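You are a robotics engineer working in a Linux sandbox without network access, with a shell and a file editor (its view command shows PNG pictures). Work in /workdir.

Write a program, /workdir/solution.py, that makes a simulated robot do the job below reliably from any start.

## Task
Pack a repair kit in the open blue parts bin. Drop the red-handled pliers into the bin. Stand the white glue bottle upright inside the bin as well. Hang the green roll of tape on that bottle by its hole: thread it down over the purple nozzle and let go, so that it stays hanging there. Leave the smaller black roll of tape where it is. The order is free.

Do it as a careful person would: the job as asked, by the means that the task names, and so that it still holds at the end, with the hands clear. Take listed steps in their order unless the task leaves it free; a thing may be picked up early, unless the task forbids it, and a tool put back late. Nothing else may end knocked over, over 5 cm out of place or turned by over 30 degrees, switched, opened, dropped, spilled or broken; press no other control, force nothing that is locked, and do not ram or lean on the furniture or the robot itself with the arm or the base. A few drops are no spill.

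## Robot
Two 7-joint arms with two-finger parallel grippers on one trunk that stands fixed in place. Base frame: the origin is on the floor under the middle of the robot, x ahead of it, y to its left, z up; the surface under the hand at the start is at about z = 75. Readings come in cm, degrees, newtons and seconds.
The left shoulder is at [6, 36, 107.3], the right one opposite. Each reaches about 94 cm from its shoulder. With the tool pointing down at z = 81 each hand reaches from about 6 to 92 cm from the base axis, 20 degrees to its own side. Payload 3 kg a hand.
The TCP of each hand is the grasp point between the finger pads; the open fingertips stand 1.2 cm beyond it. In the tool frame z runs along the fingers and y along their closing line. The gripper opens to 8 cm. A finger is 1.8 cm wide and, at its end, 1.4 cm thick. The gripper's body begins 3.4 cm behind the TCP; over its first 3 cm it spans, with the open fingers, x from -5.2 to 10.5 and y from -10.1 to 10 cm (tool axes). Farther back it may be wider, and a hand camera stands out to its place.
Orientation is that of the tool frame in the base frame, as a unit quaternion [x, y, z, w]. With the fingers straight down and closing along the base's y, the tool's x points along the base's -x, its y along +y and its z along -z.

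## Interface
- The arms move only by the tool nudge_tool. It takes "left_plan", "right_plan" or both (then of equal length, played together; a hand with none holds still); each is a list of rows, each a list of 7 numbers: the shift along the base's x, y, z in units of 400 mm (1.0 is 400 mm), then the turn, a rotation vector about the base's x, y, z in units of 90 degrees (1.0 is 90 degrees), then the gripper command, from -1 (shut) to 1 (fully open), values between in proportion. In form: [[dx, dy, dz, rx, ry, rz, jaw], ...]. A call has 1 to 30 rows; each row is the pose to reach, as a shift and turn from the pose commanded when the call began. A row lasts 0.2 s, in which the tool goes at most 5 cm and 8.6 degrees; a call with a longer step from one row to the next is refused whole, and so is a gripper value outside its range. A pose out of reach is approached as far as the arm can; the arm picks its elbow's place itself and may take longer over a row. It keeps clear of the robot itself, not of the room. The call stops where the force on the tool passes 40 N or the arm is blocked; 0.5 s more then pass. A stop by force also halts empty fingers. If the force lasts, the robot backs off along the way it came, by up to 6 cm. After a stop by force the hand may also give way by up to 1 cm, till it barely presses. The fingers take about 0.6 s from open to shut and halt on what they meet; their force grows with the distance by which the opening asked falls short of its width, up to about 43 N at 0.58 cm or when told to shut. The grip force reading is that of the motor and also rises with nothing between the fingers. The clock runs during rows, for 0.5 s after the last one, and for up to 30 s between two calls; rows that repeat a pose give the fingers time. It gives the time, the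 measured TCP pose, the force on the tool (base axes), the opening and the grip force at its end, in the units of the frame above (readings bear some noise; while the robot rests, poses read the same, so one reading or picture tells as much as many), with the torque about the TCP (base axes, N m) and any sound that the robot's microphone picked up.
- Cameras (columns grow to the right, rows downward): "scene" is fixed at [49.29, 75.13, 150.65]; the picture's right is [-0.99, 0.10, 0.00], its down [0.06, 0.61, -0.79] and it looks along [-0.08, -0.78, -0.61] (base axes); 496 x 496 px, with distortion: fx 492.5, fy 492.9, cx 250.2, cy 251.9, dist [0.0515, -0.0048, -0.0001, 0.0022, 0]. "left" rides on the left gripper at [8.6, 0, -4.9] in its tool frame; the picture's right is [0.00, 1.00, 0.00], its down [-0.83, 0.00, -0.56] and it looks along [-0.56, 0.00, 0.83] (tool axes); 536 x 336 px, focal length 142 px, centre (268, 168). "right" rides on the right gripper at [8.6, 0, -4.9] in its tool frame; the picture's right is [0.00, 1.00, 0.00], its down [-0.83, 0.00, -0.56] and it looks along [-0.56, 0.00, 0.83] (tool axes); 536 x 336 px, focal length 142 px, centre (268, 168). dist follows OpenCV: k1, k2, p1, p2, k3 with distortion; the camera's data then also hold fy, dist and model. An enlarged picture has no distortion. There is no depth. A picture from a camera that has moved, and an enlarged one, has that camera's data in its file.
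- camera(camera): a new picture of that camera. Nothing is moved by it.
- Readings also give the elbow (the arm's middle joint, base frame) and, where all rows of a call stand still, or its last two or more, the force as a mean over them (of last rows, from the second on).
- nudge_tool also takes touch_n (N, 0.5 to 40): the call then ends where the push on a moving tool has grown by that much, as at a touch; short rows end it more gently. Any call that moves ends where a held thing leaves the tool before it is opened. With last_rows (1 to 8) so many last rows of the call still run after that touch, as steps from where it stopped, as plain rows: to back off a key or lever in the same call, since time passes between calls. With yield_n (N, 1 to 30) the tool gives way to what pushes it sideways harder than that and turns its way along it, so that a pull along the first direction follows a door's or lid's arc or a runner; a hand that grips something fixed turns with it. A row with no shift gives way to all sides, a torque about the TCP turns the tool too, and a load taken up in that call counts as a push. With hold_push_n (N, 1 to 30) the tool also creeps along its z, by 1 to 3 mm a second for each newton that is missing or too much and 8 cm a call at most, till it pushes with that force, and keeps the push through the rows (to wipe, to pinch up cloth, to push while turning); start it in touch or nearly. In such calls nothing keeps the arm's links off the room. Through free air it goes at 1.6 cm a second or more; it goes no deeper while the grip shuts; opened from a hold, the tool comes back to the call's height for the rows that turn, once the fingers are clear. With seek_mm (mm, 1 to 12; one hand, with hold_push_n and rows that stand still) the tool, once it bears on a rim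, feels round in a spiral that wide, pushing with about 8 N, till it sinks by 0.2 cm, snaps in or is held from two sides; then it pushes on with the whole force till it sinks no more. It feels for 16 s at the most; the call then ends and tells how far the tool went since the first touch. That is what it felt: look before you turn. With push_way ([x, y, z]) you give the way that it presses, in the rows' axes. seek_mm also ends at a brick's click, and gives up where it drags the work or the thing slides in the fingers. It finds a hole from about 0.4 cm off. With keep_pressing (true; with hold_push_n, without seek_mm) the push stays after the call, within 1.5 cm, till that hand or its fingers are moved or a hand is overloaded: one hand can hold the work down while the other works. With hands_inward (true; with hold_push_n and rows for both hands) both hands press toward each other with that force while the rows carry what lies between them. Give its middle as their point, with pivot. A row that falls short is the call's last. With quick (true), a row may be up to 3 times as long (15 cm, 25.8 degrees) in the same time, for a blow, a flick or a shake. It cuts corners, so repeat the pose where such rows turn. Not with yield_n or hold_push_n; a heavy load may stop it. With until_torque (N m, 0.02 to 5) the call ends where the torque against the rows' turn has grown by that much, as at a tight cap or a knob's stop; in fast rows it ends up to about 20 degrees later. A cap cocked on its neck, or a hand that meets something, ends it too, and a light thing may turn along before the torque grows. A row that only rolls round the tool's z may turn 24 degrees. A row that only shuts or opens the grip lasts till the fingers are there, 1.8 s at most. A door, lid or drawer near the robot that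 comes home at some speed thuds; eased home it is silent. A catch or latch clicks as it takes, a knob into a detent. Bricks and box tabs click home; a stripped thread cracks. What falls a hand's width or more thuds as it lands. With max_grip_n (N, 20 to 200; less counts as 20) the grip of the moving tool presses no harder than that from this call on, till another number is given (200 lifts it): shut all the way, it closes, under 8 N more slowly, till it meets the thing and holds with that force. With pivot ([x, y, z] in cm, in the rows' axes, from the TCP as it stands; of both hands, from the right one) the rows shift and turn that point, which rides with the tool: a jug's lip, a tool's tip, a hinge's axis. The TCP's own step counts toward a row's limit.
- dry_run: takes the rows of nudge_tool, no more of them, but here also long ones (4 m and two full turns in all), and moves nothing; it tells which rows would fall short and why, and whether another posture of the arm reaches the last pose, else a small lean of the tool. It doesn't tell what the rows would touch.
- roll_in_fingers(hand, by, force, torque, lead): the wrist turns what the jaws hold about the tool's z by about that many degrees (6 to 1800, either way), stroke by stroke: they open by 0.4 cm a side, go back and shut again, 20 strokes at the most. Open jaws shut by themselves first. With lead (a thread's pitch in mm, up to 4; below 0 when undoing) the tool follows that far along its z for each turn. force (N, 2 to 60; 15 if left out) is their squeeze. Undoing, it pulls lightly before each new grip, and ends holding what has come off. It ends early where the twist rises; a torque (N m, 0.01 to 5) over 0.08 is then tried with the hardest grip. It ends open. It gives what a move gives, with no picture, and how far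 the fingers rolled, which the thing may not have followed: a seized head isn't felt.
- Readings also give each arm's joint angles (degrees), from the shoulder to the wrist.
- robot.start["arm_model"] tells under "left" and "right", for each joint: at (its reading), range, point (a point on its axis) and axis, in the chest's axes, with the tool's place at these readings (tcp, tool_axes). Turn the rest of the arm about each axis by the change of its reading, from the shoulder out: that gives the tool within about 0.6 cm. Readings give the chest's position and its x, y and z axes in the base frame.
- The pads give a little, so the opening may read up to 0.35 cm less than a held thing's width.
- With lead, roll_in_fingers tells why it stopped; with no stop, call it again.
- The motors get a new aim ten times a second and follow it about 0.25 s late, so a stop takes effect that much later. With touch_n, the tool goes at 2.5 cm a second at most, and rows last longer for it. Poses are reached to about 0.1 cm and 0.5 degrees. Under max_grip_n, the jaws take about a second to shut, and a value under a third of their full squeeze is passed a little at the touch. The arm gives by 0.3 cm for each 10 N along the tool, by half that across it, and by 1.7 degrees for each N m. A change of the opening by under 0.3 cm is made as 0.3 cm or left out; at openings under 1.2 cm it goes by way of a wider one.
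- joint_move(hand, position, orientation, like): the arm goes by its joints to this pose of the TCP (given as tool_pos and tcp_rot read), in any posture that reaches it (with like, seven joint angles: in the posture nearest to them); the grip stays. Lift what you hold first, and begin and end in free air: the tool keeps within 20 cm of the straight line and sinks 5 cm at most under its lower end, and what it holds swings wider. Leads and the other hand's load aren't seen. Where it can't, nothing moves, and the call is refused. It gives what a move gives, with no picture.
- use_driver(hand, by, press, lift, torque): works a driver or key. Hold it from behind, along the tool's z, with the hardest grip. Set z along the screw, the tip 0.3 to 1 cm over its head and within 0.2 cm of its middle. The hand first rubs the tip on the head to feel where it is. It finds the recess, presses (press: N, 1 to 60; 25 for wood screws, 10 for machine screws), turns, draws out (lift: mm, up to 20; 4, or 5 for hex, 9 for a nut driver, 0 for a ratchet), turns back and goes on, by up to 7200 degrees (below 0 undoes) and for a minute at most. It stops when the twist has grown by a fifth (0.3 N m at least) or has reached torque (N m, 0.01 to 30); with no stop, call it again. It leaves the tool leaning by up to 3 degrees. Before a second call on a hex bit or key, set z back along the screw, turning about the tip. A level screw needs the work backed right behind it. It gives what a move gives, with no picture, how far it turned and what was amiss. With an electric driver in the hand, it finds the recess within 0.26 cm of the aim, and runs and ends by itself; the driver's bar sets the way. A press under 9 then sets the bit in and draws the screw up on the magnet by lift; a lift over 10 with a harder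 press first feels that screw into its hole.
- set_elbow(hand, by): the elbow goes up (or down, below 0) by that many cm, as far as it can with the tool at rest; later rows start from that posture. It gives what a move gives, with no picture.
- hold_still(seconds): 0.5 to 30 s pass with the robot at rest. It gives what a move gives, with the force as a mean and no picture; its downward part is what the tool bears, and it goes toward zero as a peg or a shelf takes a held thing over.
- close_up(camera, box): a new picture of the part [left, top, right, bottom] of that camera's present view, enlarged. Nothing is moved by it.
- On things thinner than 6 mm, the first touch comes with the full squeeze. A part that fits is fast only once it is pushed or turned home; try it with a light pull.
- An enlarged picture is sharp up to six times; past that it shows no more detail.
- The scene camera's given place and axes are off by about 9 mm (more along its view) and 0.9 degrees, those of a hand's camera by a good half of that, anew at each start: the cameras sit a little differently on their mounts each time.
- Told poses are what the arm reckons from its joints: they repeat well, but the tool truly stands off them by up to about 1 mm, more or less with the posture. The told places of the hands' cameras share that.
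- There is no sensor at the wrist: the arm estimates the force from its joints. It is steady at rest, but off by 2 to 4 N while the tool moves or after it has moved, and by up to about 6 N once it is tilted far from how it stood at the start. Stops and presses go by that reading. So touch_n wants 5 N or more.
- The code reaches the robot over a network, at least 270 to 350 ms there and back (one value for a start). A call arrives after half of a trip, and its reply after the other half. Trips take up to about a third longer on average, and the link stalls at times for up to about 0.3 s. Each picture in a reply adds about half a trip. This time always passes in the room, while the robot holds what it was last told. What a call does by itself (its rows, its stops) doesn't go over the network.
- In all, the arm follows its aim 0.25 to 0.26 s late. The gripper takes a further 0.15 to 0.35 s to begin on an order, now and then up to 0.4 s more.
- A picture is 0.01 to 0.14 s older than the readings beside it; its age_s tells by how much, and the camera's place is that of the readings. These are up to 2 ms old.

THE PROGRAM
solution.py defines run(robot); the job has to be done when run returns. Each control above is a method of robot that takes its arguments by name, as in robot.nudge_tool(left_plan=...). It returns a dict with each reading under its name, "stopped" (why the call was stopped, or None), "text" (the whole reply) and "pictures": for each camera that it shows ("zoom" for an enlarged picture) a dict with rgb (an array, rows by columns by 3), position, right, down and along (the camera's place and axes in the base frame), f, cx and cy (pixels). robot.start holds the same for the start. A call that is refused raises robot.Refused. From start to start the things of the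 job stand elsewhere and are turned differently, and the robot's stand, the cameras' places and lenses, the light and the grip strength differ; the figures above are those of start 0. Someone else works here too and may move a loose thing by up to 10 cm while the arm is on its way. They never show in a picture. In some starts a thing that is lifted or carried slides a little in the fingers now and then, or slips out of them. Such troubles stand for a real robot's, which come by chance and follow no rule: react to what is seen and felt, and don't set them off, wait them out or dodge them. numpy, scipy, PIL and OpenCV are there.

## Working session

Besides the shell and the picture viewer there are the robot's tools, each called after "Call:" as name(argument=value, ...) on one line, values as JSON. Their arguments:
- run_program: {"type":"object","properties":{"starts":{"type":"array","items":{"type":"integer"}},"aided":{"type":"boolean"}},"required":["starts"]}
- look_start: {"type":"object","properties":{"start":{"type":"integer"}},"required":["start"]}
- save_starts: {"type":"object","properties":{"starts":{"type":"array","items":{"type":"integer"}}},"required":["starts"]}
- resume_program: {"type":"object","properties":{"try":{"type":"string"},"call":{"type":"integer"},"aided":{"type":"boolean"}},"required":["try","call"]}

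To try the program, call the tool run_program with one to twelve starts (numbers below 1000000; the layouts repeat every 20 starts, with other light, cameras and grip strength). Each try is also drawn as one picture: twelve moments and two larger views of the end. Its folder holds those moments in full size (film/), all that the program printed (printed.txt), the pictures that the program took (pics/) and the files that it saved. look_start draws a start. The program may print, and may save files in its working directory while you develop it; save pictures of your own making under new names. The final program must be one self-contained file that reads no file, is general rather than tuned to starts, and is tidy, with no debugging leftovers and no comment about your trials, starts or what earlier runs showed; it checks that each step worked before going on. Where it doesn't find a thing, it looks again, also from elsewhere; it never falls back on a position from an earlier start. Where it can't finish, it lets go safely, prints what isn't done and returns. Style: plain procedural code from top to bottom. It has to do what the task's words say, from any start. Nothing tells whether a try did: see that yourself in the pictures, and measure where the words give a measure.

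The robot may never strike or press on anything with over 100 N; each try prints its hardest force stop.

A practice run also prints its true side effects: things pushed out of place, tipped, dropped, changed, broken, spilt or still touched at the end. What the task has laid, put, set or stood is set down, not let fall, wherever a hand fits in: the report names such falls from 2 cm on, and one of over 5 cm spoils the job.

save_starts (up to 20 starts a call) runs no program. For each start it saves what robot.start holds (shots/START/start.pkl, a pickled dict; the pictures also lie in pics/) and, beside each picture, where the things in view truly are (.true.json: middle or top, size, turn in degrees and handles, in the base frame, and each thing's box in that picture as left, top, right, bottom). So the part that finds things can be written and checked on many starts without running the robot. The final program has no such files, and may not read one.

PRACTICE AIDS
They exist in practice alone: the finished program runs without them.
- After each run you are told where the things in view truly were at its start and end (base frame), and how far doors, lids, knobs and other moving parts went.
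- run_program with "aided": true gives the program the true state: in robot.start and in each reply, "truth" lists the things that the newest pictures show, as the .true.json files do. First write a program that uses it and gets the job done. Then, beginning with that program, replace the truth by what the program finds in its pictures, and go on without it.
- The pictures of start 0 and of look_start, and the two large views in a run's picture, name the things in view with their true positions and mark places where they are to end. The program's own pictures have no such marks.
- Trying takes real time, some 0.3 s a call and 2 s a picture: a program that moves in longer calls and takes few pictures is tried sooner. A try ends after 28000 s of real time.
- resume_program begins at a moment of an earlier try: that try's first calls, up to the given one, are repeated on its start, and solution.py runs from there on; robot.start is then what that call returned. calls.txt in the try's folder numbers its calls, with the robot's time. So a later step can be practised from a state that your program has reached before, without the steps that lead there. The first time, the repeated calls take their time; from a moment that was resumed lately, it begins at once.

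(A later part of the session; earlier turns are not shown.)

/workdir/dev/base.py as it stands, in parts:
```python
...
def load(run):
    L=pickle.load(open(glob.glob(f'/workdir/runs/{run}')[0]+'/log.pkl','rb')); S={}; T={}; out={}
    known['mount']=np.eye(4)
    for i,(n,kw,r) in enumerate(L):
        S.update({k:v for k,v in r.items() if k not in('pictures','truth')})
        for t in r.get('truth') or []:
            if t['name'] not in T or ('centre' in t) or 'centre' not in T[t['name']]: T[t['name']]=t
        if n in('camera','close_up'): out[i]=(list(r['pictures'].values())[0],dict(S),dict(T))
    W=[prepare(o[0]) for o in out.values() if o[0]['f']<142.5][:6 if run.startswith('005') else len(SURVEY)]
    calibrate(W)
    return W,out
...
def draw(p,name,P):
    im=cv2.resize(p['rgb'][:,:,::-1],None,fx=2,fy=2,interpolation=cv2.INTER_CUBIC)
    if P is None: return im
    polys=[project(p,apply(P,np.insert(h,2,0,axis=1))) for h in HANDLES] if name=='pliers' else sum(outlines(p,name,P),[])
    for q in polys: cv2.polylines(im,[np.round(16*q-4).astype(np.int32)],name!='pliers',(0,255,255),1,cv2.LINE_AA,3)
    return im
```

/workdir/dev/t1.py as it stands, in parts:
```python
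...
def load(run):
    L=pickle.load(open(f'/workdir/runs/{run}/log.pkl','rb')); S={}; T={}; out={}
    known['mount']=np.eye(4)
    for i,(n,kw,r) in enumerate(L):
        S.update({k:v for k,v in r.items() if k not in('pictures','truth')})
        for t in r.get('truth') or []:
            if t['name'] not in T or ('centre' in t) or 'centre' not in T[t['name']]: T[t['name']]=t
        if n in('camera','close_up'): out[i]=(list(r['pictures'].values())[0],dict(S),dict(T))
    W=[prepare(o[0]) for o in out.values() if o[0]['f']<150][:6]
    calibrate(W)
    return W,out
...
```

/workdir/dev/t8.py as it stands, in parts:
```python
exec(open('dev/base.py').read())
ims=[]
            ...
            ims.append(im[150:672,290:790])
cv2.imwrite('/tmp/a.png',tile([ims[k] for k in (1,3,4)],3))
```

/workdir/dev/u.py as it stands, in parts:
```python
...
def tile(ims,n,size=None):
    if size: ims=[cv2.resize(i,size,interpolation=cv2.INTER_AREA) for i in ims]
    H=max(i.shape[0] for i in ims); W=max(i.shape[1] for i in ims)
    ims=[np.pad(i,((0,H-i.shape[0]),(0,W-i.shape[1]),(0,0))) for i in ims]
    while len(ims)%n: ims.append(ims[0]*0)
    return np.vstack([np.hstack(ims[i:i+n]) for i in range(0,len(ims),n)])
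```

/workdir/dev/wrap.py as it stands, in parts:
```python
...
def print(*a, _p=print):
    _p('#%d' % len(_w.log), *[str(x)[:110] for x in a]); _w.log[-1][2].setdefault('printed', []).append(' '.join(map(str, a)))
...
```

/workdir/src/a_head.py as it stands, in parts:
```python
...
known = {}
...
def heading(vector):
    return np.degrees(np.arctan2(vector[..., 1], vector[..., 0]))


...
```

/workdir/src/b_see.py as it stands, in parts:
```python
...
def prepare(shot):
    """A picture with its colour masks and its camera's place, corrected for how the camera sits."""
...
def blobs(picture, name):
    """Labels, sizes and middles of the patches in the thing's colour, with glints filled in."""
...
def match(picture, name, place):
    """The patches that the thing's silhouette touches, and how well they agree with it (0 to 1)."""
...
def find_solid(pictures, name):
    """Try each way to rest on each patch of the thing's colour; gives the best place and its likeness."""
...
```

```bash
cd /workdir && cat > /tmp/v.py <<'E'
exec(open('dev/base.py').read())
ims=[]
for run,ids in (('008_start2',(82,83,87)),('008_start7',(56,60,64)),('008_start5',(70,71,76))):
    L=pickle.load(open(f'runs/{run}/log.pkl','rb'))
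    for i in ids:
        p=list(L[i][2]['pictures'].values())[0]
        im=cv2.resize(np.ascontiguousarray(p['rgb'][:,:,::-1]),(536,336)); cv2.putText(im,f'{run[-1]}:{i}',(5,25),0,.9,(0,255,255),2); ims.append(im)
cv2.imwrite('/tmp/a.png',tile(ims,3,(500,313)))
E
python3 /tmp/v.py
```

```text
(no output)
```

View /tmp/a.png

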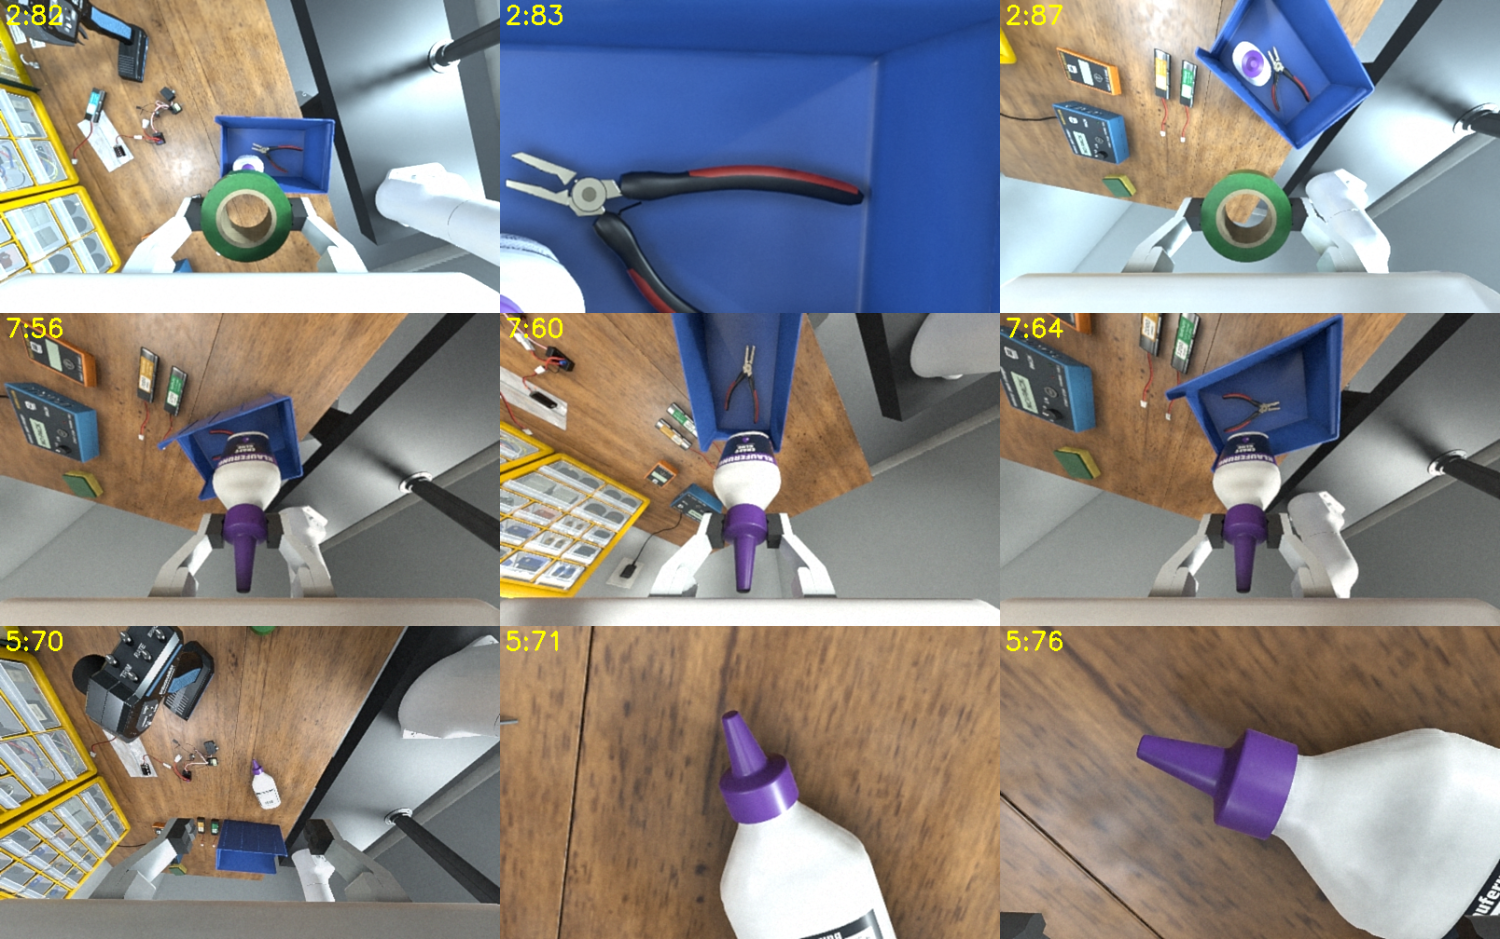

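```bash
cd /workdir && cat > /tmp/v.py <<'E'
exec(open('dev/base.py').read())
W,O=load('008_start7')
known['bin']=find_solid(W,'bin')[0]; print(known['bin'][:3,3],heading(known['bin'][:3,0]))
ims=[]
for i in (56,60,64):
    p=prepare(O[i][0]); P,s=find_solid([p],'bin'); print(i,P[:3,3],heading(P[:3,0]),s,match(p,'bin',known['bin'])[1], O[i][2]['parts bin'].get('centre'),O[i][2]['parts bin']['yaw'])
    im=draw(p,'bin',P)
    for c in cv2.findContours((blobs(p,'bin')[0]>0).astype(np.uint8),cv2.RETR_LIST,cv2.CHAIN_APPROX_NONE)[0]:
        for q in c[:,0]: im[2*q[1]+1,2*q[0]+1]=(0,0,255)
    ims.append(im[:500,280:780])
cv2.imwrite('/tmp/a.png',np.hstack(ims))
E
python3 /tmp/v.py
```

```text
[41.68 15.47 75.  ] 49.26493776158285
56 [40.97 16.19 75.  ] 47.85497520663912 0.809881087202718 0.8476669059583632 [41.8, 15.2, 81.2] 139.0
60 [40.92 14.24 75.  ] -131.55994995325344 0.970086785252662 0.9543786692759295 [41.8, 15.2, 81.2] 139.0
64 [41.78 15.39 75.  ] 49.00728467155349 0.9601626495373917 0.9508902252092913 [41.8, 15.2, 81.2] 139.0
```

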